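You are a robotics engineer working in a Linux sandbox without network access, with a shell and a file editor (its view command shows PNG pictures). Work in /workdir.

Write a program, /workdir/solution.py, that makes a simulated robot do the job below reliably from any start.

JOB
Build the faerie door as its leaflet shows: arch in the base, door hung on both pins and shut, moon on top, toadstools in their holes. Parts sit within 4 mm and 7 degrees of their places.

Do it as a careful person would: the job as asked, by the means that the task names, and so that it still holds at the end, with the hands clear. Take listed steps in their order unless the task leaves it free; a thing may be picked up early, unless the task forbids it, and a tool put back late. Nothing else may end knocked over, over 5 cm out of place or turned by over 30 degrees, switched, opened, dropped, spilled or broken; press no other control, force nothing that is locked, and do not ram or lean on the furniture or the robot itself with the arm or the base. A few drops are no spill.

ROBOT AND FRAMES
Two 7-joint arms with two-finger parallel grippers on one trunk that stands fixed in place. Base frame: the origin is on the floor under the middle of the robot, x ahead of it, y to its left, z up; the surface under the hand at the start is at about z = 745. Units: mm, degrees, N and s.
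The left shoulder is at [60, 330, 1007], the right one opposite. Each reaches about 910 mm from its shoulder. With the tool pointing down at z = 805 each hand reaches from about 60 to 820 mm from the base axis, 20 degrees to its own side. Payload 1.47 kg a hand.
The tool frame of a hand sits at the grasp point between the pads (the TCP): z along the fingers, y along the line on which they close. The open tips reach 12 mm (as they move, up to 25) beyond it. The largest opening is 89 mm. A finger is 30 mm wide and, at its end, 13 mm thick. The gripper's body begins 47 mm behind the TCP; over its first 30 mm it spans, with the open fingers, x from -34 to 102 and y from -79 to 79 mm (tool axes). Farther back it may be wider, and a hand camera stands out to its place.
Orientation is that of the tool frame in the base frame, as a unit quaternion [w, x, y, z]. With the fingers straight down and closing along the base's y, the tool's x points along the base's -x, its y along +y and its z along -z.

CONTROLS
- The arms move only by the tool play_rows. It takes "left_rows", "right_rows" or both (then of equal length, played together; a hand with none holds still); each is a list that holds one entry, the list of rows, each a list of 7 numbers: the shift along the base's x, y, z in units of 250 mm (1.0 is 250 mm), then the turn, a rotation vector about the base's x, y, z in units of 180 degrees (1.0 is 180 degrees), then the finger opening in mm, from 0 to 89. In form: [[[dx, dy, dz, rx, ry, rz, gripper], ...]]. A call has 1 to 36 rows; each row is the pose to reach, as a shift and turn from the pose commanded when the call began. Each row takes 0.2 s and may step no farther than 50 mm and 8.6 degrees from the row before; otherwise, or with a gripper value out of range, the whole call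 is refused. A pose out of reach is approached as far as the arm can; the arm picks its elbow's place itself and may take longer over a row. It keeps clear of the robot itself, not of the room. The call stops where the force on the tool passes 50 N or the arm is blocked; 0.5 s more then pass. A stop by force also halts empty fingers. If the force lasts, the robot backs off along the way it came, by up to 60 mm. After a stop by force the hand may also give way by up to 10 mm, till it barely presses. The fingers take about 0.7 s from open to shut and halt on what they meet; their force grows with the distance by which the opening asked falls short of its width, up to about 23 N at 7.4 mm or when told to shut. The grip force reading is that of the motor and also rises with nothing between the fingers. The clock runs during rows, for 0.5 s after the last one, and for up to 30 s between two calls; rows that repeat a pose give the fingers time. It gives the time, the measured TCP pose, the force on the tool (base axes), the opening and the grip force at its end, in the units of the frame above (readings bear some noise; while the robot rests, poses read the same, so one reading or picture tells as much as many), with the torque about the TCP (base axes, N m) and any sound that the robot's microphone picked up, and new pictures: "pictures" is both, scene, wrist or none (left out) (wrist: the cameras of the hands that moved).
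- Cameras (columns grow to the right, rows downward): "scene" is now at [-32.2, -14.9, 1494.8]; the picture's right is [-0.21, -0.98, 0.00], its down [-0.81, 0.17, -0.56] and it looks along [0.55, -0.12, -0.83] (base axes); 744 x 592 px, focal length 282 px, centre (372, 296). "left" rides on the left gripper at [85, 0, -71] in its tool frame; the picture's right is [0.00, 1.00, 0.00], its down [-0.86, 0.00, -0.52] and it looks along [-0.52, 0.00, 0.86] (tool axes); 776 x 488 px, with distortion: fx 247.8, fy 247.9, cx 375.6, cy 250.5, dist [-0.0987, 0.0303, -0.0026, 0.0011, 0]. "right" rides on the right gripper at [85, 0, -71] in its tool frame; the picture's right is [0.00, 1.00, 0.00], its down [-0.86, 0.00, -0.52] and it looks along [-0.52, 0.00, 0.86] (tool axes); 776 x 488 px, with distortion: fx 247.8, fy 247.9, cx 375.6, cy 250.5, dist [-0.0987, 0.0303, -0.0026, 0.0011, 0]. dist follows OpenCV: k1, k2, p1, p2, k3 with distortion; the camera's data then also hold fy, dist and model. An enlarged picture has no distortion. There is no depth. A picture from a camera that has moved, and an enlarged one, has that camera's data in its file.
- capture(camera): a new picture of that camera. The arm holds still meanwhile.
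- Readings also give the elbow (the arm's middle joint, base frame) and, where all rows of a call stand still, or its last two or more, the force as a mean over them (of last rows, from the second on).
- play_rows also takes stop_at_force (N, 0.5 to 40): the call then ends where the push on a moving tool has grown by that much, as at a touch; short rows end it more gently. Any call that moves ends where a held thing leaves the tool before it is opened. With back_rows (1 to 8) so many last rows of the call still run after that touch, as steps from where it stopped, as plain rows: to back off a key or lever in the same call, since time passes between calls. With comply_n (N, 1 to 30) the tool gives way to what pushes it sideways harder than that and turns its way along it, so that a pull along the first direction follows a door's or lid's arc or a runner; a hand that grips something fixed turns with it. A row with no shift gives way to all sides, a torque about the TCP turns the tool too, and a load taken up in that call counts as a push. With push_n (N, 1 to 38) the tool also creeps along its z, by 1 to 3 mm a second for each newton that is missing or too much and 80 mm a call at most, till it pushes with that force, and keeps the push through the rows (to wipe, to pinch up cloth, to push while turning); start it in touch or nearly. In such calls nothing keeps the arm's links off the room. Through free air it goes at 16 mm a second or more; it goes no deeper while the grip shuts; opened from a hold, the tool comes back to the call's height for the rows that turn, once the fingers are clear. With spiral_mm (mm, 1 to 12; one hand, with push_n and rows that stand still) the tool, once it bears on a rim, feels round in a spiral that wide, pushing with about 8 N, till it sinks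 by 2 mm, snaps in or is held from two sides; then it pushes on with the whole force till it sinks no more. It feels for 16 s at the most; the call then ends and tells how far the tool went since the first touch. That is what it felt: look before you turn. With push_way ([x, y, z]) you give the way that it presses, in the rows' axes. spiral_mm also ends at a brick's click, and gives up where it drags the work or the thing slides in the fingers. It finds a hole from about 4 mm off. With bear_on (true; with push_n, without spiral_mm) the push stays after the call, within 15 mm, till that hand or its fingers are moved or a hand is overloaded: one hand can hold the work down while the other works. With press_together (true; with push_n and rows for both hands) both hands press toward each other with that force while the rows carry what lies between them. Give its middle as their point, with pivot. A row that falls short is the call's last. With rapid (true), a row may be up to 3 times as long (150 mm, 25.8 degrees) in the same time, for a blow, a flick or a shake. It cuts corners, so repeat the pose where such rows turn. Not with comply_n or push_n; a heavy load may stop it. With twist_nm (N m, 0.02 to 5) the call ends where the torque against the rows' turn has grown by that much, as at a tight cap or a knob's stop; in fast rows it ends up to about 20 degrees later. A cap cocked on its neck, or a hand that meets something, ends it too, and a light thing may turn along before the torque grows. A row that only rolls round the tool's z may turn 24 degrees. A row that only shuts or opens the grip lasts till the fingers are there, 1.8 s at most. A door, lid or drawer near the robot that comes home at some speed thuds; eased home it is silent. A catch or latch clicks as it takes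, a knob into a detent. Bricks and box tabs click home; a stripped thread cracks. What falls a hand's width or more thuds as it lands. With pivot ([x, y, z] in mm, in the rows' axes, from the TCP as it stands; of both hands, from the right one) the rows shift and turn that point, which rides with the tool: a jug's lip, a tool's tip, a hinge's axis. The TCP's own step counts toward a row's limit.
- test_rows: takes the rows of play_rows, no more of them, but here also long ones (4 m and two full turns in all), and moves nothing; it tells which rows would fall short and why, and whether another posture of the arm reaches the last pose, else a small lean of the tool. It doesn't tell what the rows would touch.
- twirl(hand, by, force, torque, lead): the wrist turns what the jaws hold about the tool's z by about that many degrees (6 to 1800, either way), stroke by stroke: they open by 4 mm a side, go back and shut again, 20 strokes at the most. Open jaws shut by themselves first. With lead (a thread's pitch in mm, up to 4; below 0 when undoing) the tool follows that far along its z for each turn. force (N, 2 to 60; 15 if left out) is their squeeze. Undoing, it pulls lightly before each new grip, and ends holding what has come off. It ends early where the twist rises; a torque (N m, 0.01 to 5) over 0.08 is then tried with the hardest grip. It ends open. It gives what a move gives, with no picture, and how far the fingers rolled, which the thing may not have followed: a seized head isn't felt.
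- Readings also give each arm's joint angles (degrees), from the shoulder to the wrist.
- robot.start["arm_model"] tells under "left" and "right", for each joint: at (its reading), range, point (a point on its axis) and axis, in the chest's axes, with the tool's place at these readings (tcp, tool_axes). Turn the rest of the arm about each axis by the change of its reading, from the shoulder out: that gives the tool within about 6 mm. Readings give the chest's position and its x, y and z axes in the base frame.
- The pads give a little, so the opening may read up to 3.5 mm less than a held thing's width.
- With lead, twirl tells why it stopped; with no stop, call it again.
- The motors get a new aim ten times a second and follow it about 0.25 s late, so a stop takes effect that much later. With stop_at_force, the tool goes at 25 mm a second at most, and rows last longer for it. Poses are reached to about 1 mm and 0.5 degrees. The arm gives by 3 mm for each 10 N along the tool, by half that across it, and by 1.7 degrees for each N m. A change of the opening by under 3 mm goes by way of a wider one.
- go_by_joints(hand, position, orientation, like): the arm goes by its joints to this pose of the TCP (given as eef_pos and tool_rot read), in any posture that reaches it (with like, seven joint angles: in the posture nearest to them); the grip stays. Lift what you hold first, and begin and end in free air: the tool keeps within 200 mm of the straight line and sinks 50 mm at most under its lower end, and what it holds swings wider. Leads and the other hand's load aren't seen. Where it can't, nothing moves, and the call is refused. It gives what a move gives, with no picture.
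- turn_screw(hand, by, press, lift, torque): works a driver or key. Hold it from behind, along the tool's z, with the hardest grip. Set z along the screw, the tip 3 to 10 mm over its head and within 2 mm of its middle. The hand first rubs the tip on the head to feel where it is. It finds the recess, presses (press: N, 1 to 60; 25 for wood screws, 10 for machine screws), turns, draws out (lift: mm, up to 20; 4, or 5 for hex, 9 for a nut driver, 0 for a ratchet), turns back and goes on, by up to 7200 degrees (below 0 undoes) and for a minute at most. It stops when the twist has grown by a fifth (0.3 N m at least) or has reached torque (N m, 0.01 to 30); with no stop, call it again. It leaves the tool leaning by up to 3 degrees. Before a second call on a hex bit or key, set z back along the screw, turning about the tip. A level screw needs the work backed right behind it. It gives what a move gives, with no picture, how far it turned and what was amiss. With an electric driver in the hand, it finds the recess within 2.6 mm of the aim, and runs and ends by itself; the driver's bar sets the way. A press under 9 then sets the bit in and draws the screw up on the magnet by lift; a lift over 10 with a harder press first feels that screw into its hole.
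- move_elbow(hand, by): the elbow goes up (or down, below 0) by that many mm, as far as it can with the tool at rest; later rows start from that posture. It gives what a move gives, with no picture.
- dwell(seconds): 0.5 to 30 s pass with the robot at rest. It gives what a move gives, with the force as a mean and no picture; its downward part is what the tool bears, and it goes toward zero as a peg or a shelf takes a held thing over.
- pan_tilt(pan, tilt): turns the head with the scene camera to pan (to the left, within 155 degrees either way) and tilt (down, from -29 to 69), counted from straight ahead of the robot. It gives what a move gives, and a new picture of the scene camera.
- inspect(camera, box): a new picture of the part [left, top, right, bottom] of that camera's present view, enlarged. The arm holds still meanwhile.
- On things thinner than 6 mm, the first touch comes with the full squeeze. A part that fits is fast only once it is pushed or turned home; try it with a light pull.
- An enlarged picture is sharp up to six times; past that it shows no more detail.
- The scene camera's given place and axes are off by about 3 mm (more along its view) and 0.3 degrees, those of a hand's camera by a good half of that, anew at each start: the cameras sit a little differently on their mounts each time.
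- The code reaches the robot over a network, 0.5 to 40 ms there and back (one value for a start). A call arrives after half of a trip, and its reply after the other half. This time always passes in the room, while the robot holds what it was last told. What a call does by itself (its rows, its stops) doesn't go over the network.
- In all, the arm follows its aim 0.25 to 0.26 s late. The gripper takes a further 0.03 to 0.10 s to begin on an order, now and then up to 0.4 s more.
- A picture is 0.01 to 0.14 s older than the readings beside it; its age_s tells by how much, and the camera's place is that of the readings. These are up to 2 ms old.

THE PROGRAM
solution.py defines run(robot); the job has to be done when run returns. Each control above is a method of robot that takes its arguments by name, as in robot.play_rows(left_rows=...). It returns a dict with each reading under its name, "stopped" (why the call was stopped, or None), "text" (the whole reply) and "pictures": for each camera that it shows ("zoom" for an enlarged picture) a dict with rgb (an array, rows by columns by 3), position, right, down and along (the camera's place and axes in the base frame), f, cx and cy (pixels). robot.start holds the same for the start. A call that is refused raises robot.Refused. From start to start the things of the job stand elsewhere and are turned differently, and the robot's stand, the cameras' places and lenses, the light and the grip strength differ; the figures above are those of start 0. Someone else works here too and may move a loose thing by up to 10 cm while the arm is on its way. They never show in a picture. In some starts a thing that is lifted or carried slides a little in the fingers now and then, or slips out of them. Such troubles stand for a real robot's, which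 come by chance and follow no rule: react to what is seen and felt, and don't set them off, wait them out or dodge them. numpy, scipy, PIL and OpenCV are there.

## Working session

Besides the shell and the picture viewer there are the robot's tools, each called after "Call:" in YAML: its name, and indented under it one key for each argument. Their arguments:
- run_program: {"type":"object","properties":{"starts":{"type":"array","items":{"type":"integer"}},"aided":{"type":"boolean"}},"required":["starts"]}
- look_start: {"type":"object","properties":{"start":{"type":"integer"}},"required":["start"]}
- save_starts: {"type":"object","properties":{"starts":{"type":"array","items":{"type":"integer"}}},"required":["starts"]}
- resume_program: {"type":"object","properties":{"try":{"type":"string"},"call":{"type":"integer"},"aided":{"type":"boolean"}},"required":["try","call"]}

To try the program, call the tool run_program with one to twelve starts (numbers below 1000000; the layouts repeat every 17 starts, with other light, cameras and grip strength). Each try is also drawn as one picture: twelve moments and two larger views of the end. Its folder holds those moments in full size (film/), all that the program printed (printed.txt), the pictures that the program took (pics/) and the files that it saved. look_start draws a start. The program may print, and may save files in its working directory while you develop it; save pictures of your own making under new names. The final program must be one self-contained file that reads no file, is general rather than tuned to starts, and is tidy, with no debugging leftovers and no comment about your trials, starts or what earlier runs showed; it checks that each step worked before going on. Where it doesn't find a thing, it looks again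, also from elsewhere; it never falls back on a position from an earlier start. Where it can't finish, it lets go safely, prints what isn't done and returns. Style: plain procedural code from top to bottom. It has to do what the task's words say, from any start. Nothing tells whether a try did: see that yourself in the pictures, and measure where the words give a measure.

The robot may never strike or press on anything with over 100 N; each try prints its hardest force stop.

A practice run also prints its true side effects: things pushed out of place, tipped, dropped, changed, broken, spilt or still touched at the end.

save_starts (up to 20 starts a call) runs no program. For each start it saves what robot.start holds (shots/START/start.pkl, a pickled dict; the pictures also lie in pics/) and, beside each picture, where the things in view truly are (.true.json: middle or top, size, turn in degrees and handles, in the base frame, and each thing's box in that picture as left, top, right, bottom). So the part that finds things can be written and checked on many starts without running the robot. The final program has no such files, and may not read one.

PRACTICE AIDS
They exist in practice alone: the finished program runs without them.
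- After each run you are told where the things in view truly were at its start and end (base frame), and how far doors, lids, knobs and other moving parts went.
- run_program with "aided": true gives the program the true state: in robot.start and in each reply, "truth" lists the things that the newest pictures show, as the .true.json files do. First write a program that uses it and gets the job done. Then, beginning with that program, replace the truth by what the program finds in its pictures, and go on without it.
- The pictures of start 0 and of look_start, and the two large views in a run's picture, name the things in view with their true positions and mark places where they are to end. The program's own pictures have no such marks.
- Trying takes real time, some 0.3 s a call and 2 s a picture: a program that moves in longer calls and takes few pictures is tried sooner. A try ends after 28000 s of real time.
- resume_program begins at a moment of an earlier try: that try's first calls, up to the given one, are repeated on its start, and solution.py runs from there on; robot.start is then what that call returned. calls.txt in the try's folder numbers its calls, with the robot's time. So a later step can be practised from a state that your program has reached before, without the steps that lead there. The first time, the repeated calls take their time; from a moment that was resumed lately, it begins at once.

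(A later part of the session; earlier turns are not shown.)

```bash
cd /workdir && cat dev/src/10_* dev/src/20_*
```

```text
"""Builds the faerie door: arch, door, moon, toadstools, in the leaflet's order.

Every part has a shape model. Parts are found by colour, measured by fitting the model's
edges to pictures, and measured again in the hand just before they are lowered into place.
Poses are 4 x 4 matrices in the base frame; lengths are in mm and angles in degrees.
"""
from functools import lru_cache
from itertools import product

import cv2
import numpy as np
from scipy.spatial import ConvexHull
from scipy.spatial.transform import Rotation

X, Y, Z = np.eye(3)
RANDOM = np.random.default_rng(0)


# ---------------------------------------------------------------- poses

def turn(axis, degrees=1.0):
    return cv2.Rodrigues(np.asarray(axis, float) * np.radians(degrees))[0]


def turn_vector(R):
    return Rotation.from_matrix(R).as_rotvec(degrees=True)


def pose(p=(0, 0, 0), R=np.eye(3)):
    T = np.eye(4)
    T[:3, :3], T[:3, 3] = R, p
    return T


def inverse(T):
    return pose(-T[:3, :3].T @ T[:3, 3], T[:3, :3].T)


def apply(T, points):
    return np.asarray(points, float) @ T[:3, :3].T + T[:3, 3]


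def shifted(T, by):
    return pose(T[:3, 3] + by, T[:3, :3])


def upright(T):
    return pose(T[:3, 3], turn(Z, np.degrees(np.arctan2(T[1, 0], T[0, 0]))))


def between(A, B, share):
    spin = turn(turn_vector(B[:3, :3] @ A[:3, :3].T), share)
    return pose(A[:3, 3] + share * (B[:3, 3] - A[:3, 3]), spin @ A[:3, :3])


def unit(v):
    return v / (np.linalg.norm(v, axis=-1, keepdims=True) + 1e-12)


def angle(a, b):
    return np.degrees(np.arccos(np.clip(unit(a) @ unit(b), -1, 1)))


def apart(A, B):
    """Distance and angle between two poses."""
    return np.linalg.norm(A[:3, 3] - B[:3, 3]), np.linalg.norm(turn_vector(A[:3, :3] @ B[:3, :3].T))


# ---------------------------------------------------------------- shape models

PAINTS = ['plain', 'stone', 'teal', 'gold', 'red', 'purple', 'moss', 'wood', 'iron', 'cream', 'paper', 'ink', 'table']


def solid(corners, paint='plain'):
    """A convex piece."""
    hull = ConvexHull(np.array(corners, float))
    planes = hull.equations[np.unique(hull.equations.round(3) + 0.0, axis=0, return_index=True)[1]]
    return dict(hull=hull, planes=planes, paint=PAINTS.index(paint))


def block(xs, ys, zs, paint='plain'):
    return solid(list(product(xs, ys, zs)), paint)


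def slab(outline, ys, paint):
    """An outline in x and z, drawn out along y."""
    return solid([(x, y, z) for x, z in outline for y in ys], paint)


def arc(x, y, radius, first=0, last=360, sides=16):
    a = np.radians(np.linspace(first, last, sides + 1))
    return np.c_[np.cos(a), np.sin(a)] * radius + (x, y)


def lathe(x, y, profile, paint, sides=16):
    """A profile of (radius, z), turned about an upright axis."""
    return solid([(u, v, z) for r, z in profile for u, v in arc(x, y, r, sides=sides)[:-1]], paint)


def band(outer, inner, half, bevel, paint):
    """The strip between two lines in x and z, 2 * half thick, with bevelled edges."""
    sections = [[(x, side * y, z) for p, q in (ends, ends[::-1]) for side in (-1, 1)
                 for (x, z), y in ((p, half - bevel), (p + (q - p) * min(bevel / np.linalg.norm(q - p), 0.3), half))]
                for ends in np.stack([outer, inner], axis=1)]
    return [solid(a + b, paint) for a, b in zip(sections, sections[1:])]


def oblong(x, y, width, depth):
    return np.array([(-1, -1), (1, -1), (1, 1), (-1, 1), (-1, -1)]) * (width / 2, depth / 2) + (x, y)


def patch(outline, z, paint, frame=np.eye(4)):
    """Edges round a hole or spot (outline anticlockwise) in a face of the given paint."""
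    corners, up = apply(frame, [(u, v, z) for u, v in outline]), frame[:3, 2]
    return [(a, b, up, up, np.cross(up, unit(b - a)), PAINTS.index(paint)) for a, b in zip(corners, corners[1:])]


def gaps(shape, points):
    """About how far each point lies outside a shape; below 0 inside it."""
    beyond = points @ shape['planes'][:, :3].T + shape['planes'][:, 3]
    return np.maximum.reduceat(beyond, shape['starts'], axis=1).min(axis=1)


def least_gap(shape, T, points, most=30.0):
    """The smallest gap between a shape at T and any of the points, counted up to most."""
    local = apply(inverse(T), points)
    near = ((local > shape['box'][0] - most) & (local < shape['box'][1] + most)).all(axis=1)
    return min(most, gaps(shape, local[near]).min()) if near.any() else most


def make_shape(solids, patches=(), step=2.0, skin_step=4.0):
    """Joins convex pieces, and spreads sample points over their skin and along their edges."""
    shape = dict(planes=np.vstack([s['planes'] for s in solids]), solids=solids,
                 starts=np.cumsum([0] + [len(s['planes']) for s in solids[:-1]]),
                 corners=np.vstack([s['hull'].points for s in solids]))
    edges, skin = [], []
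    for piece in solids:
        hull = piece['hull']
        normals, facets = hull.equations[:, :3], hull.points[hull.simplices]
        for i, k in product(range(len(normals)), range(3)):
            j = hull.neighbors[i, k]
            if j > i and normals[i] @ normals[j] < 0.9999:
                a, b = np.delete(facets[i], k, axis=0)
                edges.append((a, b, normals[i], normals[j], unit(normals[i] + normals[j]), piece['paint']))
        areas = np.linalg.norm(np.cross(facets[:, 1] - facets[:, 0], facets[:, 2] - facets[:, 0]), axis=1)
        pick = RANDOM.choice(len(areas), int(hull.area / skin_step ** 2) + 1, p=areas / areas.sum())
        points = np.einsum('ni,nij->nj', RANDOM.dirichlet([1, 1, 1], len(pick)), facets[pick])
        skin.append(np.c_[points, normals[pick], np.full(len(pick), piece['paint'])])
    samples = []
    for a, b, n1, n2, out, paint in edges + list(patches):
        count = max(1, round(np.linalg.norm(b - a) / step))
        samples += [[*(a + (b - a) * (i + 0.5) / count), *unit(b - a), *n1, *n2, *out, paint] for i in range(count)]
    samples, skin = np.array(samples), RANDOM.permutation(np.vstack(skin))
    at, n1, n2 = samples[:, :3], samples[:, 6:9], samples[:, 9:12]
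    bare = (gaps(shape, at + 0.1 * n1 - 0.05 * n2) > 0) & (gaps(shape, at + 0.1 * n2 - 0.05 * n1) > 0)
    shape['edges'] = samples[bare | (n1 == n2).all(axis=1)]
    shape['skin'] = skin[gaps(shape, skin[:, :3] + 0.1 * skin[:, 3:6]) > 0]
    shape['box'] = shape['corners'].min(axis=0), shape['corners'].max(axis=0)
    shape['points'] = np.vstack([np.unique(shape['corners'].round(1), axis=0), RANDOM.permutation(shape['edges'])[:400, :3],
                                 shape['skin'][:300, :3]])
    shape['paint'] = solids[0]['paint']
    shape['middle'] = shape['skin'][shape['skin'][:, 6] == shape['paint'], :3].mean(axis=0)
    shape['radius'] = np.linalg.norm(shape['corners'] - shape['middle'], axis=1).max()
    return shape


# In a part's own frame x points to the right, y to the back and z up from its foot.
HINGE_ON_ARCH = np.array([-47.0, -16.45, 18])
HINGE_ON_DOOR = np.array([-47.1, -4.1, 0])


def arch_shape():
    x, y, _ = HINGE_ON_ARCH
    outer, inner = ([(r, 0), *arc(0, 94.3, r, 0, 180, 14), (-r, 0)] for r in (56, 34.1))
    solids = band(outer, inner, 8, 1, 'stone')
    solids += [block((-8.8, 8.8), (-8, 8), (148, 153), 'stone'), block((-2.4, 2.4), (-2.4, 2.4), (153, 161.5), 'iron')]
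    for ledge, tip in ((36, 47.1), (86, 101.2)):
        solids += [block((x - 4.4, x + 4.4), (y - 4.3, -8), (ledge - 4.3, ledge), 'iron'),
                   lathe(x, y, [(1.9, ledge), (1.9, tip - 2), (0.7, tip)], 'iron', 8)]
    return make_shape(solids)


def door_shape():
    x, y, _ = HINGE_ON_DOOR
    solids = [slab([(-37, 0), (37, 0), *arc(0, 76, 37, 0, 180, 12)], (-2.9, 2.9), 'teal')]
    for z in (22, 72):
        solids += [block((x + 4, 8), (-5, -2.9), (z - 3, z + 3), 'iron'), lathe(x, y, [(5.95, z - 4), (5.95, z + 4)], 'iron')]
    knob = lathe(27.1, 48, [(5, 9), (5, 12), (3, 13)], 'gold', 12)['hull'].points
    return make_shape(solids + [solid(knob @ turn(X, 90).T, 'gold')], step=1.5, skin_step=2)


def moon_shape():
    solids = band(arc(0, 29.85, 20.05, 164, 376, 14), arc(0, 39.1, 18.4, 189, 351, 14), 5.5, 0.8, 'gold')
    return make_shape(solids + [block((-8.95, 8.95), (-6.95, 6.95), (0, 10.9), 'gold')], step=1, skin_step=2)


def toadstool_shape(paint, radius, stem, neck, rim, top):
    cap = [(0.93 * radius, neck), *arc(0, rim, (radius, top - rim), 0, 78, 6), (0.1, top)]
    stalk = [(stem - 0.8, 0), (stem, 0.8), (stem, neck)]
    return dict(make_shape([lathe(0, 0, cap, paint, 24), lathe(0, 0, stalk, 'cream', 12)], step=1.5, skin_step=2.5), round=True)


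def base_shape():
    left = [(-49.7, -65.8), (-82.6, -57.2), (-89, -51.5), (-100.7, -11.6), (-96.1, 37.7), (-91.2, 46.2), (-71, 63)]
    right = [(51.8, -66.7), (86.6, -54), (91.1, -47.5), (99.9, -8), (94.6, 40.8), (92, 47.3), (70, 63.9)]
    solids = [solid([(k * x, k * y, z) for x, y in half + [(0, -61.8), (0, 68)] for k, z in layers], paint)
              for paint, layers in (('moss', ((1, 13), (1, 27), (0.985, 28))), ('plain', ((1, 0), (1, 13))))
              for half in (left, right)]
    holes = [oblong(-45, 32, 23.2, 17.3), oblong(45, 32, 23.2, 17.3), arc(-73.9, -28, 5.8), arc(68, -26, 7.6)]
    stones = [arc(-0.1, -2, (22.9, 12.7), sides=9), arc(-12.1, -29.9, (16.1, 8.95), sides=9),
              arc(13.9, -45.9, (13.4, 7.45), sides=9)]
    patches = [e for hole in holes for e in patch(hole, 27.2, 'moss')]
    patches += [e for stone in stones for e in patch(stone, 28.8, 'moss')]
    return make_shape(solids, patches, step=3, skin_step=8)


def board_shape():
    racks = [((-198, -62), (53, 87)), ((-158, -96.5), (-56, -43.7)), ((-158, -96.5), (-36.4, -24.3)), ((75, 195), (-112, -78.4))]
    solids = [block((-230, 230), (-140, 140), (0, 9), 'wood')] + [block(xs, ys, (9, 21), 'wood') for xs, ys in racks]
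    holes = [arc(100, -95.2, 7.8), arc(170, -95.2, 5.9)]
    shape = make_shape(solids, [e for hole in holes for e in patch(hole, 21, 'wood')], step=5, skin_step=16)
    around = [(x, y, 0, *Z, PAINTS.index('table')) for x in range(-275, 276, 10) for y in range(-185, 186, 10)
              if abs(x) > 235 or abs(y) > 145]
    return dict(shape, skin=RANDOM.permutation(np.vstack([shape['skin'], around])))


def leaflet_shape():
    """The leaning sheet on its stand, with its darkest prints."""
    sheet = pose((0, -91, 2), turn(X, -27))
    prints = [((-192, -105), (180, 208)), ((62, 188), (22, 106)), ((-75, 22), (16, 46)), ((-55, -6), (46, 104)),
              ((35, 68), (192, 230))]
    solids = [slab([(-210, 0), (210, 0), (-210, 298), (210, 298)], (0, 4), 'paper')]
    solids += [block(us, (-0.3, 0), vs, 'ink') for us, vs in prints]
    solids = [solid(apply(sheet, piece['hull'].points), PAINTS[piece['paint']]) for piece in solids]
    stand = solid([(x, y, z) for x in (-205, 205) for y, z in ((-86, 0), (97, 0), (46, 255))])
    shape = make_shape(solids + [stand], step=8, skin_step=12)
    front = shape['skin'][shape['skin'][:, 3:6] @ sheet[:3, 1] < -0.9]
    ink = front[front[:, 6] == PAINTS.index('ink')]
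    return dict(shape, skin=RANDOM.permutation(np.vstack([front] + [ink] * 4)))


def tray_shape():
    """The laundry tray, and the shirt heaped in it."""
    tub = solid([(x, y, z) for inset, z in ((10, 0), (0, 55)) for x, y in oblong(0, 0, 230 - inset, 300 - inset)], 'cream')
    shape = make_shape([tub, lathe(8, 8, [(92, 55), (80, 85), (45, 115)], 'purple')], step=8, skin_step=14)
    return dict(shape, edges=shape['edges'][shape['edges'][:, 15] == shape['paint']])


SHAPES = dict(arch=arch_shape(), door=door_shape(), moon=moon_shape(), base=base_shape(), board=board_shape(),
              red=toadstool_shape('red', 24, 7, 58.3, 62.7, 76), purple=toadstool_shape('purple', 18, 5.2, 44.6, 48, 58.3),
              leaflet=leaflet_shape(), tray=tray_shape())
ARM_LINK = make_shape([lathe(0, 0, [(65, -50), (65, 400)], 'plain', 8)], step=500, skin_step=200)

# Room to keep out of. The table, the clutter to the left of the board and the space over things not yet
# found are placed by the board; the walls and the robot's own stands are in the base frame.
ZONES = dict(table=[block((-900, 900), (-900, 900), (-300, 0))], unknown=[block((-330, 330), (-600, 600), (0, 190))],
             clutter=[block((-300, 300), (325, 900), (0, 55))],
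             walls=[block((-500, 1500), (side * 540, side * 900), (0, 2000)) for side in (-1, 1)]
             + [lathe(x, y, [(r, 0), (r, top)], 'plain', 8) for x, y, r, top in ((60, 330, 85, 1100), (60, -330, 85, 1100), (-20, 0, 70, 1600))])
SHAPES.update({name: make_shape(solids, step=500, skin_step=200) for name, solids in ZONES.items()})


def fingertip(opening):
    """How far the fingertips reach beyond the TCP; they swing on links."""
    return np.sqrt(55 ** 2 - (opening / 2 - 9) ** 2) - 30.3


@lru_cache(maxsize=None)
def hand_shape(opening):
    """Fingers, links, body, wrist and camera, in the tool frame."""
    tip, solids = fingertip(opening), []
    for side in (-1, 1):
        y = side * (opening / 2 + np.array([0, 6, 13, 16, 31]))
        pad = [(-16, tip - 40), (16, tip - 40), (16, tip - 2.5), (13.5, tip), (-13.5, tip), (-16, tip - 2.5)]
        solids += [slab(pad, y[[0, 1]], 'plain'), block((-10, 10), y[[1, 2]], (tip - 40, tip - 7)),
                   solid([(x, v, tip + z) for x in (-15, 15) for v, z in
                          ((y[0], -40), (y[3], -40), (y[4], -60), (y[4], -68), (y[0], -68))])]
    solids += [block((-32, 34), (-54, 54), (-150, -47)), block((-9, 9), (-86, 86), (-100, -43)),
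               block((-60, -32), (-20, 20), (-150, -78)), lathe(0, 0, [(48, -250), (48, -150)], 'plain', 8),
               solid([(x, y, z) for y in (-15, 15) for x, z in ((70, -74), (98, -61), (108, -88), (34, -140), (34, -110))])]
    return make_shape(solids, step=6, skin_step=14)
```

```bash
cd /workdir && cat dev/src/30_* 
```

```text
# ---------------------------------------------------------------- pictures

# Hue, saturation and brightness of each paint, with the table top taken as white.
COLOURS = dict(stone=((12, 68), (0.07, 0.33), (0.15, 0.85)), teal=((155, 205), (0.27, 2), (0.12, 2)),
               gold=((30, 54), (0.64, 2), (0.15, 3)), red=((-14, 14), (0.5, 2), (0.15, 3)),
               purple=((252, 305), (0.24, 2), (0.12, 2)), moss=((64, 100), (0.27, 0.62), (0.12, 0.9)),
               wood=((20, 46), (0.27, 0.64), (0.4, 3)), iron=((-180, 540), (-1, 2), (-1, 0.27)),
               cream=((22, 62), (0.1, 0.33), (0.55, 3)), paper=((-180, 540), (-1, 0.2), (0.95, 3)),
               ink=((-180, 540), (-1, 2), (-1, 0.6)), table=((-180, 540), (-1, 0.14), (0.55, 1.5)), plain=((0, 0), (2, 2), (0, 0)))


def likeness(rgb, paint):
    """From 0 to 1: how much each colour looks like a paint."""
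    h, s, v = np.moveaxis(cv2.cvtColor(rgb, cv2.COLOR_RGB2HSV), -1, 0)
    hues, sats, values = COLOURS[PAINTS[paint]]
    h = (h - np.mean(hues) + 180) % 360 - 180 + np.mean(hues)
    like = 1.0
    for channel, (low, high), soft in ((h, hues, 8), (s, sats, 0.07), (v, values, 0.14)):
        like = like * np.clip(np.minimum(channel - low, high - channel) / soft + 0.5, 0, 1)
    return like.astype(np.float32)


def paint_map(shot, paint):
    if paint not in shot['maps']:
        shot['maps'][paint] = likeness(shot['rgb'], paint)
    return shot['maps'][paint]


def project(shot, points):
    """Pixels and depths of points in the base frame."""
    local = apply(inverse(shot['camera']), points)
    depth = np.maximum(local[..., 2], 1.0)
    return local[..., :2] / depth[..., None] * shot['f'] + shot['centre'], depth


def rays(shot, pixels):
    local = np.c_[(np.reshape(pixels, (-1, 2)) - shot['centre']) / shot['f'], np.ones(np.size(pixels) // 2)]
    return unit(local @ shot['camera'][:3, :3].T)


def at_height(shot, pixels, z):
    eye, ways = shot['camera'][:3, 3], rays(shot, pixels)
    return eye + ways * ((z - eye[2]) / np.minimum(ways[:, 2:], -0.01))


def framed(shot, pixels, margin=0):
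    return ((pixels >= margin) & (pixels <= np.array(shot['rgb'].shape[1::-1]) - 1 - margin)).all(axis=-1)


def lookup(image, pixels, outside=0.0):
    u, v = np.moveaxis(np.rint(np.clip(pixels, -1, 9999)).astype(int), -1, 0)
    inside = (u >= 0) & (v >= 0) & (u < image.shape[1]) & (v < image.shape[0])
    return np.where(inside, image[v * inside, u * inside], outside)


def outline_mask(shot, shape, T, grow=0):
    mask = np.zeros(shot['rgb'].shape[:2], np.uint8)
    for piece in shape['solids']:
        pixels, depth = project(shot, apply(T, piece['hull'].points))
        if depth.min() > 10:
            cv2.fillConvexPoly(mask, cv2.convexHull(np.rint(pixels).astype(np.int32)), 1)
    return cv2.dilate(mask, np.ones((2 * grow + 1,) * 2, np.uint8)) > 0


def hidden(points, eye, things):
    """Which points lie behind one of the (shape, pose) things, seen from the eye."""
    blocked = np.zeros(len(points), bool)
    starts, ends = points + 2.0 * unit(eye - points), eye + 30.0 * unit(points - eye)
    for shape, T in things:
        middle = apply(T, shape['middle'])
        near = np.linalg.norm(np.cross(unit(points - eye), middle - eye), axis=1) < shape['radius']
        normals, offsets = shape['planes'][:, :3], shape['planes'][:, 3]
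        here = apply(inverse(T), starts[near]) @ normals.T + offsets
        slope = apply(inverse(T), ends[near]) @ normals.T + offsets - here
        crossing = -here / np.where(abs(slope) < 1e-9, 1e-9, slope)
        enter = np.maximum.reduceat(np.where(slope < 0, crossing, 0), shape['starts'], axis=1).clip(0)
        leave = np.minimum.reduceat(np.where(slope >= 0, crossing, 1), shape['starts'], axis=1).clip(None, 1)
        blocked[near] |= (enter < leave).any(axis=1)
    return blocked


# ---------------------------------------------------------------- fitting a shape to pictures

def match_edges(shape, T, shot, reach, others):
    """For each edge sample in view, the likeliest places of that edge in the picture, within reach mm."""
    edges, eye = shape['edges'], shot['camera'][:3, 3]
    towards = unit(apply(inverse(T), eye) - edges[:, :3])
    n1, n2 = edges[:, 6:9], edges[:, 9:12]
    f1, f2, bend = (n1 * towards).sum(axis=1), (n2 * towards).sum(axis=1), (n1 * n2).sum(axis=1)
    border = (f1 * f2 < 0) | ((bend > 0.9999) & (f1 > 0.2))
    crease = (bend < 0.6) & (np.minimum(f1, f2) > 0.15) & (reach < 3)
    points = apply(T, edges[:, :3])
    use = (border | crease) & (abs((edges[:, 3:6] * towards).sum(axis=1)) < 0.97) & framed(shot, project(shot, points)[0], 4)
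    use[use] = ~hidden(points[use], eye, [(shape, T), *others, *shot['hands']])
    edges, points, border = edges[use], points[use], border[use]
    if not len(edges):
        return None
    pixels, depth = project(shot, points)
    along = unit(project(shot, points + 0.1 * edges[:, 3:6] @ T[:3, :3].T)[0] - pixels)
    across = along[:, ::-1] * (1, -1)
    outward = project(shot, points + 0.1 * edges[:, 12:15] @ T[:3, :3].T)[0] - pixels
    across *= np.where((across * outward).sum(axis=1) < 0, -1, 1)[:, None]
    pitch = np.maximum(reach * shot['f'] / depth / 14, 0.6)
    offsets = pitch[:, None] * np.arange(-18, 19)
    profile = 0
    for aside in (-1.5, 0, 1.5):
        grid = ((pixels + aside * along)[:, None] + offsets[..., None] * across[:, None]).astype(np.float32)
        profile = profile + cv2.remap(shot['rgb'], grid, None, cv2.INTER_LINEAR, borderMode=cv2.BORDER_REPLICATE) / 3
    like = np.zeros(offsets.shape, np.float32)
    for paint in np.unique(edges[:, 15]).astype(int):
        like[edges[:, 15] == paint] = likeness(profile[edges[:, 15] == paint], paint)
    rise = np.linalg.norm(profile[:, 5:-3] - profile[:, 3:-5], axis=2)
    contrast = rise / (profile[:, 4:-4].mean(axis=2) + 0.15)
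    ends_here = like[:, :-8] * (1 - like[:, 8:])
    worth = contrast ** 2 / (contrast ** 2 + 0.12 ** 2) * np.where(border[:, None], 0.25 + 0.75 * ends_here, 0.3)
    before, peak, after = rise[:, :-2], rise[:, 1:-1], rise[:, 2:]
    worth = worth[:, 1:-1] * ((peak >= before) & (peak > after)) * np.sqrt(peak / (peak.max(axis=1, keepdims=True) + 1e-6))
    place = offsets[:, 5:-5] + pitch[:, None] * (after - before) / (2 * np.maximum(2 * peak - before - after, 1e-6))
    best = np.argsort(-worth, axis=1)[:, :3]
    return dict(shot=shot, local=edges[:, :3], across=across, border=border, worth=np.take_along_axis(worth, best, 1),
                place=np.take_along_axis(place, best, 1) + (pixels * across).sum(axis=1)[:, None])


def misfits(match, T, spread):
    """Each sample's distance to its best match in mm, that match's weight, and the way to move it there."""
    shot, across = match['shot'], match['across']
    points = apply(T, match['local'])
    pixels, depth = project(shot, points)
    miss = (match['place'] - (pixels * across).sum(axis=1)[:, None]) * (depth / shot['f'])[:, None]
    spread = np.maximum(spread, 0.6 * depth / shot['f'])[:, None]
    weight = match['worth'] / (1 + (miss / spread) ** 2) ** 2
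    pick = np.arange(len(miss)), weight.argmax(axis=1)
    ways = np.c_[across, -((pixels - shot['centre']) * across).sum(axis=1) / shot['f']] @ shot['camera'][:3, :3].T
    return miss[pick], weight[pick], points, ways


def fit(shape, T, shots, reaches=(6, 3, 1.5), doubt=(20, 20, 20, 20, 20, 20), axes=np.eye(3), others=(), mount=0):
    """Moves a shape from T till its edges lie on those in the pictures.

    doubt says how far T may be off along and about the given axes. With mount over 0, the camera's
    place on its mount is fitted too. Gives the pose, the share of edges that were met, and the mount's correction.
    """
    frame = np.kron(np.eye(2), axes)
    prior = np.diag(np.r_[np.zeros(6), 1 / (mount * np.array([2, 2, 3, 0.2, 0.2, 0.2]) + 1e-4) ** 2])
    prior[:6, :6] = frame @ np.diag(1 / np.array(doubt, float) ** 2) @ frame.T
    if 'round' in shape:
        prior[3:6, 3:6] += 100 * np.outer(T[:3, 2], T[:3, 2])
    moved, matches, correction = np.zeros(12), [], np.eye(4)
    cameras, shots = [shot['camera'] for shot in shots], [dict(shot) for shot in shots]
    for reach in reaches:
        matches = [m for m in (match_edges(shape, T, shot, reach, others) for shot in shots) if m]
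        for spread in reach * np.array([0.8, 0.55, 0.4, 0.3, 0.25]):
            middle = apply(T, shape['middle'])
            normal, pull = prior.copy(), -prior @ moved
            for match in matches:
                miss, weight, points, ways = misfits(match, T, spread)
                eye, axes_of_camera = match['shot']['camera'][:3, 3], match['shot']['camera'][:3, :3]
                J = np.c_[ways, np.radians(np.cross(points - middle, ways)), -ways @ axes_of_camera,
                          -np.radians(np.cross(points - eye, ways)) @ axes_of_camera]
                normal += J.T * weight @ J / 0.7 ** 2
                pull += J.T * weight @ miss / 0.7 ** 2
            step = np.linalg.solve(normal, pull)
            moved += step
            T = pose(middle + step[:3], turn(step[3:6])) @ shifted(T, -middle)
            correction = pose(moved[6:9], turn(moved[9:]))
            for shot, camera in zip(shots, cameras):
                shot['camera'] = camera @ correction
    met = [misfits(match, T, 0.6)[1][match['border']] for match in matches]
    met = np.concatenate(met + [np.zeros(5)])
    return T, float(np.minimum(met * 2, 1).mean()), correction


def colour_share(shape, T, shots, others, paint):
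    """Of the shape's visible skin that has this paint, the share that shows it in the pictures; a half if none is visible."""
    skin = shape['skin'][shape['skin'][:, 6] == paint][:400]
    points, met, seen = apply(T, skin[:, :3]), 1, 2
    for shot in shots:
        eye, pixels = shot['camera'][:3, 3], project(shot, points)[0]
        facing = (skin[:, 3:6] @ T[:3, :3].T * unit(eye - points)).sum(axis=1).clip(0) * framed(shot, pixels)
        facing[facing > 0] *= ~hidden(points[facing > 0], eye, [(shape, T), *others, *shot['hands']])
        met, seen = met + facing @ lookup(paint_map(shot, paint), pixels), seen + facing.sum()
    return float(met / seen)


# ---------------------------------------------------------------- searching pictures for a shape

def evidence(shape, shot, others):
    """For each paint of a shape: 1 where the picture shows it, -1 where it shows that the shape is not there."""
    maps = np.array([paint_map(shot, paint) for paint in np.unique(painted(shape)[:, 6]).astype(int)])
    against = 1 - maps.max(axis=0)
    for other, T in [*others, *shot['hands']]:
        against[outline_mask(shot, other, T, 2)] = 0
    return maps - against


def painted(shape):
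    return shape['skin'][shape['skin'][:, 6] != PAINTS.index('plain')]


def shrunk(image, shot, mm):
    """A picture averaged over cells some mm wide and framed with zeros, and the cells' width in pixels."""
    cell = max(1, round(mm * shot['f'] / shot['range']))
    rows, columns = np.array(image.shape) // cell
    small = cv2.resize(image[:rows * cell, :columns * cell], (columns, rows), interpolation=cv2.INTER_AREA)
    return np.pad(cv2.blur(small, (3, 3)), 1), cell


def coverage(skin, layers, Rs, ps, shots, maps):
    """How well skin points would cover their paints in the pictures, for many poses at once."""
    total, points = 0, np.float32(np.c_[skin[:, :3], np.ones(len(skin))].T)
    for shot, (images, cell) in zip(shots, maps):
        (u0, v0), f, (_, rows, columns) = (shot['centre'] + 0.5) / cell + 1, shot['f'] / cell, images.shape
        lens = np.array([[f, 0, u0], [0, f, v0], [0, 0, 1]]) @ shot['camera'][:3, :3].T
        away = ps - shot['camera'][:3, 3]
        matrices = np.float32(lens @ np.concatenate([Rs, away[..., None]], axis=2)).transpose(1, 0, 2)
        u, v, depth = (matrices.reshape(-1, 4) @ points).reshape(3, len(ps), -1)
        near = 1 / np.maximum(depth, 20)
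        cells = (v * near).clip(0, rows - 1).astype('i4') * columns + (u * near).clip(0, columns - 1).astype('i4')
        facing = np.float32(np.einsum('pi,pij->pj', -unit(away), Rs)) @ np.float32(skin[:, 3:6].T)
        weight = facing.clip(0) * np.minimum(np.float32(shot['range']) * near, 1.3) ** 2
        total = total + (images.take(cells + layers * rows * columns) * weight).sum(axis=1)
    return 4 * total / len(skin) / len(shots)


def climb(shape, Rs, ps, shots, others, shifts=np.eye(3), turns=np.eye(3)):
    """Improves many guesses by random steps along and about the given axes; gives the best that differ."""
    middle = (ps + Rs @ shape['middle']).mean(axis=0)
    shots = [dict(shot, range=np.linalg.norm(shot['camera'][:3, 3] - middle)) for shot in shots]
    sharp, skin = [evidence(shape, shot, others) for shot in shots], painted(shape)
    layers = np.unique(skin[:, 6], return_inverse=True)[1]
    for scale, keep, count in ((0.25, 160, 70), (0.12, 60, 120), (0.06, 30, 200), (0.025, 30, 400)):
        mm = scale * shape['radius']
        maps = [[shrunk(image, shot, mm / 5) for image in images] for shot, images in zip(shots, sharp)]
        maps = [(np.array([image for image, _ in pairs]), pairs[0][1]) for pairs in maps]
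        scores = coverage(skin[:count], layers[:count], Rs, ps, shots, maps)
        for size in (1.3, 1, 0.5) * 4:
            spin = Rotation.from_rotvec(RANDOM.normal(0, 1.2 * size * scale, (len(ps), len(turns))) @ turns).as_matrix()
            new_Rs = spin @ Rs
            new_ps = ps + (Rs - new_Rs) @ shape['middle'] + RANDOM.normal(0, 0.7 * size * mm, (len(ps), len(shifts))) @ shifts
            new = coverage(skin[:count], layers[:count], new_Rs, new_ps, shots, maps)
            better = new > scores
            Rs, ps, scores = np.where(better[:, None, None], new_Rs, Rs), np.where(better[:, None], new_ps, ps), np.maximum(new, scores)
        order = np.argsort(-scores)[:keep]
        Rs, ps, scores = Rs[order], ps[order], scores[order]
    best = []
    for R, p, score in zip(Rs, ps, scores):
        if all(np.linalg.norm(p - T[:3, 3]) > 0.3 * shape['radius'] or angle(R[:, 2], T[:3, 2]) > 25 for T, _ in best):
            best.append((pose(p, R), float(score)))
    return best[:3]


def colour_spots(shape, shots, points, others, most):
    """The points where the pictures agree best on a patch of the shape's colour."""
    score, seen = np.zeros(len(points)), np.full(len(points), 0.5)
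    for shot in shots:
        like, pixels = paint_map(shot, shape['paint']), project(shot, points)[0]
        scale = shot['f'] / np.linalg.norm(shot['camera'][:3, 3] - points.mean(axis=0))
        spot, around = (cv2.blur(like, (2 * round(mm * scale) + 1,) * 2) for mm in (6, 1.5 * shape['radius']))
        open_view = ~np.any([outline_mask(shot, *thing) for thing in [*others, *shot['hands']]], axis=0)
        score += lookup(spot - around, pixels)
        seen += lookup(np.maximum(open_view, like), pixels)
    score, spots = score / seen, []
    while len(spots) < most and score.max() > 0.15:
        spots.append(points[score.argmax()])
        score[np.linalg.norm(points - spots[-1], axis=1) < 1.3 * shape['radius']] = 0
    return spots
```

```bash
cd /workdir && cat dev/src/40_* 
```

```text
# ---------------------------------------------------------------- arms

HANDS = ('left', 'right')
DOWN = np.diag([-1.0, 1, -1])
# An idle hand waits here, out of the way and with its camera on the work.
PARKED = dict(left=pose((390, 400, 1170), turn(Z, -75) @ DOWN @ turn(Y, -38)),
              right=pose((370, -330, 1170), turn(Z, 55) @ DOWN @ turn(Y, -36)))
LOWEST_JOINTS = np.array([-170, -110, -1, 15, -165, 14, -167])
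HIGHEST_JOINTS = np.array([170, 110, 1, 163, 165, 160, 167])
# How near a hand may come to each thing.
MARGINS = dict(table=0.7, board=0.7, base=1, arch=1, door=2, moon=3, red=3, purple=3, leaflet=6, tray=7,
               clutter=0, walls=0, unknown=0)

STATE = {}  # the robot, and its newest readings
GRIP = {}   # the opening last asked of each hand
HELD = {}   # for a hand that holds a part: its name, and its pose in the tool frame
WORLD = {}  # the pose of each thing and zone


class Setback(Exception):
    """A step did not go as planned."""


def command(control, **arguments):
    try:
        reply = getattr(STATE['robot'], control)(**arguments)
    except STATE['robot'].Refused as refusal:
        raise Setback(f'{control} was refused: {refusal}')
    STATE.update(reply)
    return reply


def tool(hand):
    w, x, y, z = STATE[hand + '_tool_rot']
    return pose(STATE[hand + '_eef_pos'], Rotation.from_quat([x, y, z, w]).as_matrix())


def joints(hand):
    return np.array(STATE[hand + '_joint angles'], float)


def other_hand(hand):
    return HANDS[hand == 'left']


def forward(hand, q):
    """The tool's pose, and a point on and the direction of each joint's axis."""
    model = STATE['arm_model'][hand]
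    R, p = np.array(STATE['chest axes'], float).T, np.array(STATE['chest position'], float)
    points, axes = [], []
    for point, axis, change in zip(np.array(model['point']), np.array(model['axis']), q - model['at']):
        points.append(R @ point + p)
        axes.append(R @ axis)
        R = R @ turn(axis, change)
        p = points[-1] - R @ point
    return pose(R @ model['tcp'] + p, R @ np.array(model['tool_axes']).T), np.array(points), np.array(axes)


def shoulder(hand):
    return STATE['chest position'] + np.array(STATE['arm_model'][hand]['point'][0]) @ STATE['chest axes']


def solve(hand, T, q):
    """Joint angles near q that bring the tool to T with the elbow upright, or None."""
    free = np.array([1, 1, 0, 1, 1, 1, 1])
    q = q * free + (q[2], 0, 0, 0, 0, 0, 0)
    for _ in range(20):
        now, points, axes = forward(hand, q)
        error = np.r_[(T[:3, 3] - now[:3, 3]) / 300, cv2.Rodrigues(T[:3, :3] @ now[:3, :3].T)[0].ravel()]
        if np.linalg.norm(error) < 0.003:
            return q
        J = np.r_[np.cross(axes, now[:3, 3] - points).T / 300, axes.T] * free
        step = J.T @ np.linalg.solve(J @ J.T + 0.002 * np.eye(6), error)
        q = q + np.degrees(step) * min(1, 0.5 / abs(step).max())
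    return None


def posture(hand, T, near=None):
    """Like solve, but within the joints' ranges, or at least no farther out of them than near."""
    if near is None:
        _, points, axes = forward(hand, np.zeros(7))
        x, y, _ = apply(T, (0, 0, -250)) - points[0]
        near = np.array([np.degrees(np.arctan2(y, x)) * axes[0, 2], 0, 0, 105, 0, 75, 0])
        now, _, axes = forward(hand, near)
        twist = now[:3, :3].T @ T[:3, :3]
        spin = np.degrees(np.arctan2(twist[1, 0] - twist[0, 1], twist[0, 0] + twist[1, 1])) * (axes[6] @ now[:3, 2])
        q = solve(hand, T, near + (0, 0, 0, 0, 0, 0, spin))
        q = q if q is None else (q + 180) % 360 - 180
    else:
        q = solve(hand, T, near)
    inside = q is not None and (q > np.minimum(LOWEST_JOINTS, near - 1)).all() and (q < np.maximum(HIGHEST_JOINTS, near + 1)).all()
    return q if inside else None


def arm_balls(hand, q):
    """Centres and radii of balls that cover the forearm and wrist (the first eight), the upper arm and the hand."""
    T, points, _ = forward(hand, q)
    forearm = [points[3] + share * (points[5] - points[3]) for share in np.linspace(0, 1, 6)]
    wrist = apply(T, [(0, 0, -265), (0, 0, -200)])
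    rest = [points[1], (points[1] + points[3]) / 2, *apply(T, [(0, 0, -90), (75, 0, -90), (0, 0, -10)])]
    return np.array([*forearm, *wrist, *rest]), np.array([80, 75, 70, 65, 65, 65, 60, 55, 80, 75, 95, 45, 65])


@lru_cache(maxsize=None)
def parked_balls(hand):
    return arm_balls(hand, posture(hand, PARKED[hand]))


def room(hand, T, q, opening, load=None, ignore=(), extra=0):
    """How many mm the arm, the hand and its load have to spare, up to 25. Loose parts get an extra margin."""
    fingers, (balls, radii) = hand_shape(round(opening)), arm_balls(hand, q)
    theirs, their_radii = parked_balls(other_hand(hand))
    spare = (np.linalg.norm(balls[:, None] - theirs, axis=2) - radii[:, None] - their_radii).min()
    own = apply(T, fingers['points'])
    carried = apply(T @ load[1], SHAPES[load[0]]['points']) if load else np.zeros((0, 3))
    for name, place in WORLD.items():
        shape = SHAPES[name]
        if name in ignore or spare < 0:
            continue
        gap = min(least_gap(shape, place, carried), (gaps(shape, apply(inverse(place), balls[:8])) - radii[:8]).min())
        if shape['radius'] < 100:
            gap = min(gap, least_gap(fingers, T, apply(place, shape['points'])))
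        else:
            gap = min(gap, least_gap(shape, place, own))
        spare = min(spare, gap - MARGINS[name] - extra * (name in ('moon', 'red', 'purple')))
    return min(spare, 25.0)


def line(A, B, step=25.0, degrees=7.0):
    distance, turned = apart(A, B)
    count = int(max(distance / step, turned / degrees)) + 1
    return [between(A, B, (i + 1) / count) for i in range(count)]


def route(hand, start, q0, end, q1, opening, load=None):
    """A low path with room to spare between two poses: up, across and down. None if there is none."""
    first, last = (dict(T=T, q=q, spare=room(hand, T, q, opening, load), cost=0) for T, q in ((start, q0), (end, q1)))

    def walk(poses, q, wanted):
        for T in poses:
            before, q = q, posture(hand, T, q)
            if q is None or abs(q - before).max() > 30:
                return None
            spare = room(hand, T, q, opening, load)
            if spare < wanted(T):
                return None
        return dict(T=T, q=q, spare=spare)

    def tops(foot):
        found = [foot]
        for inward in (0, 0.5):
            way, top = Z + inward * unit((shoulder(hand) - foot['T'][:3, 3]) * (1, 1, 0)), foot
            for rise in (30, 65, 110, 160, 220, 290):
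                top = walk(line(top['T'], shifted(foot['T'], rise * way)), top['q'], lambda T: min(foot['spare'] - 1.5, 6))
                if top is None or top['T'][2, 3] > 1200:
                    break
                found.append(dict(top, cost=rise * (1 + inward)))
        return found

    def across(a, b):
        def wanted(T):
            return min([16] + [top['spare'] - 1.5 + 0.15 * np.linalg.norm((T - top['T'])[:3, 3]) for top in (a, b)])
        count = int(max(apart(a['T'], b['T'])[0] / 25, abs(b['q'] - a['q']).sum() / 7)) + 1
        qs = np.linspace(a['q'], b['q'], count + 1)[1:]
        points = np.linspace(a['T'][:3, 3], b['T'][:3, 3], count + 1)[1:]
        poses = [pose(p, forward(hand, q)[0][:3, :3]) for p, q in zip(points[:-1], qs)] + [b['T']]
        likely = all(walk([poses[i]], qs[i], wanted) for i in {count // 2, count // 4, 3 * count // 4})
        return poses if likely and walk(poses, a['q'], wanted) else None

    direct = min(first['spare'], last['spare']) > 6 and across(first, last)
    if direct:
        return direct
    for a, b in sorted(product(tops(first), tops(last)), key=lambda pair: sum(top['cost'] - 12 * min(top['spare'], 16) for top in pair)):
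        poses = across(a, b)
        if poses:
            return line(start, a['T'], 18) + [a['T']] + poses + [b['T']] + line(b['T'], end, 14)
    return None


def play(hand, poses, opening=None, **options):
    """Moves through the poses. Gives why it stopped early, or None."""
    GRIP[hand] = GRIP[hand] if opening is None else float(opening)
    for first in range(0, len(poses), 36):
        start = tool(hand)
        rows, last = [], start
        for T in poses[first:first + 36]:
            last = line(last, T, 48, 8.4)[0]
            rows.append([*((last[:3, 3] - start[:3, 3]) / 250).tolist(),
                         *(turn_vector(last[:3, :3] @ start[:3, :3].T) / 180).tolist(), GRIP[hand]])
        reply = command('play_rows', **{hand + '_rows': [rows]}, **options)
        if hand in HELD and GRIP[hand] == 0 and ('left the tool' in str(reply['stopped']) or reply[hand + '_grip_width'] < 2):
            raise Setback(f'the {HELD.pop(hand)[0]} left the fingers')
        if reply['stopped']:
            return reply['stopped']
    return None


def follow(hand, poses, opening=None):
    stopped = play(hand, poses + poses[-1:], opening)
    distance, turned = apart(tool(hand), poses[-1])
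    if stopped or distance > 8 or turned > 4:
        raise Setback(f'the {hand} arm did not get there ({stopped})')


def settle(hand, T, **options):
    """A short straight move, corrected till the tool reads T as nearly as the joints allow."""
    for _ in range(3):
        stopped = play(hand, line(tool(hand), T, 4 if options else 12, 3), **options)
        distance, turned = apart(tool(hand), T)
        if stopped or (distance < 0.8 and turned < 0.5):
            return stopped
    return None


def feel(hand, T, step, force):
    """Goes straight to T in short steps, but no farther than a touch. Gives whether it touched."""
    return bool(play(hand, line(tool(hand), T, step, 2), stop_at_force=force))


def swing(hand, T):
    """Goes to T by the joints, with the elbow upright. For free air only."""
    x, y, z, w = Rotation.from_matrix(T[:3, :3]).as_quat().tolist()
    like = posture(hand, T)
    command('go_by_joints', hand=hand, position=T[:3, 3].tolist(), orientation=[w, x, y, z],
            like=(joints(hand) if like is None else like).tolist())


def parked(hand):
    return max(apart(tool(hand), PARKED[hand])) < 10


def way_to(hand, T, opening):
    """How the hand and its load get to T: the pose to swing out to if it is parked, and the path on. None if there is none."""
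    q1, load, start = posture(hand, T), HELD.get(hand), tool(hand)
    if q1 is None:
        return None
    if parked(hand):
        ready = posture(hand, pose((440, 110 if hand == 'left' else -110, WORLD['table'][2, 3] + 340), DOWN))
        q0 = np.r_[ready[:6], q1[6]]
        start = forward(hand, q0)[0]
    else:
        q0 = solve(hand, start, joints(hand))
    poses = route(hand, start, joints(hand) if q0 is None else q0, T, q1, STATE[hand + '_grip_width'] if load else opening, load)
    return poses and (start, poses)


def travel(hand, T, opening=89):
    """Takes the hand and its load to T, with the other arm out of the way. Gives whether there was a clear path."""
    way = way_to(hand, T, opening)
    if way:
        park(other_hand(hand))
        if parked(hand):
            swing(hand, way[0])
        follow(hand, way[1], None if hand in HELD else opening)
        sag = forward(hand, posture(hand, T))[1][3, 2] - forward(hand, joints(hand))[1][3, 2]
        if sag > 35:
            command('move_elbow', hand=hand, by=float(sag))
    return bool(way)


def rise(hand):
    """Takes the hand up till it is over everything on the table, and towards its shoulder where it would not reach."""
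    T, height = tool(hand), WORLD['table'][2, 3] + 270
    if T[2, 3] < height - 5:
        inward = unit((shoulder(hand) - T[:3, 3]) * (1, 1, 0))
        path = line(T, shifted(T, -min(height - T[2, 3], 30) * T[:3, 2]), 8)
        while path[-1][2, 3] < height - 5:
            steps = [shifted(path[-1], 20 * Z + mm * inward) for mm in (0, 10, 20, 30, 40)]
            postures = [solve(hand, step, joints(hand)) for step in steps]
            path.append(next((step for step, q in zip(steps, postures) if q is not None and q[3] > 40), steps[-1]))
        play(hand, path)


def park(hand):
    if not parked(hand):
        rise(hand)
        swing(hand, PARKED[hand])
```

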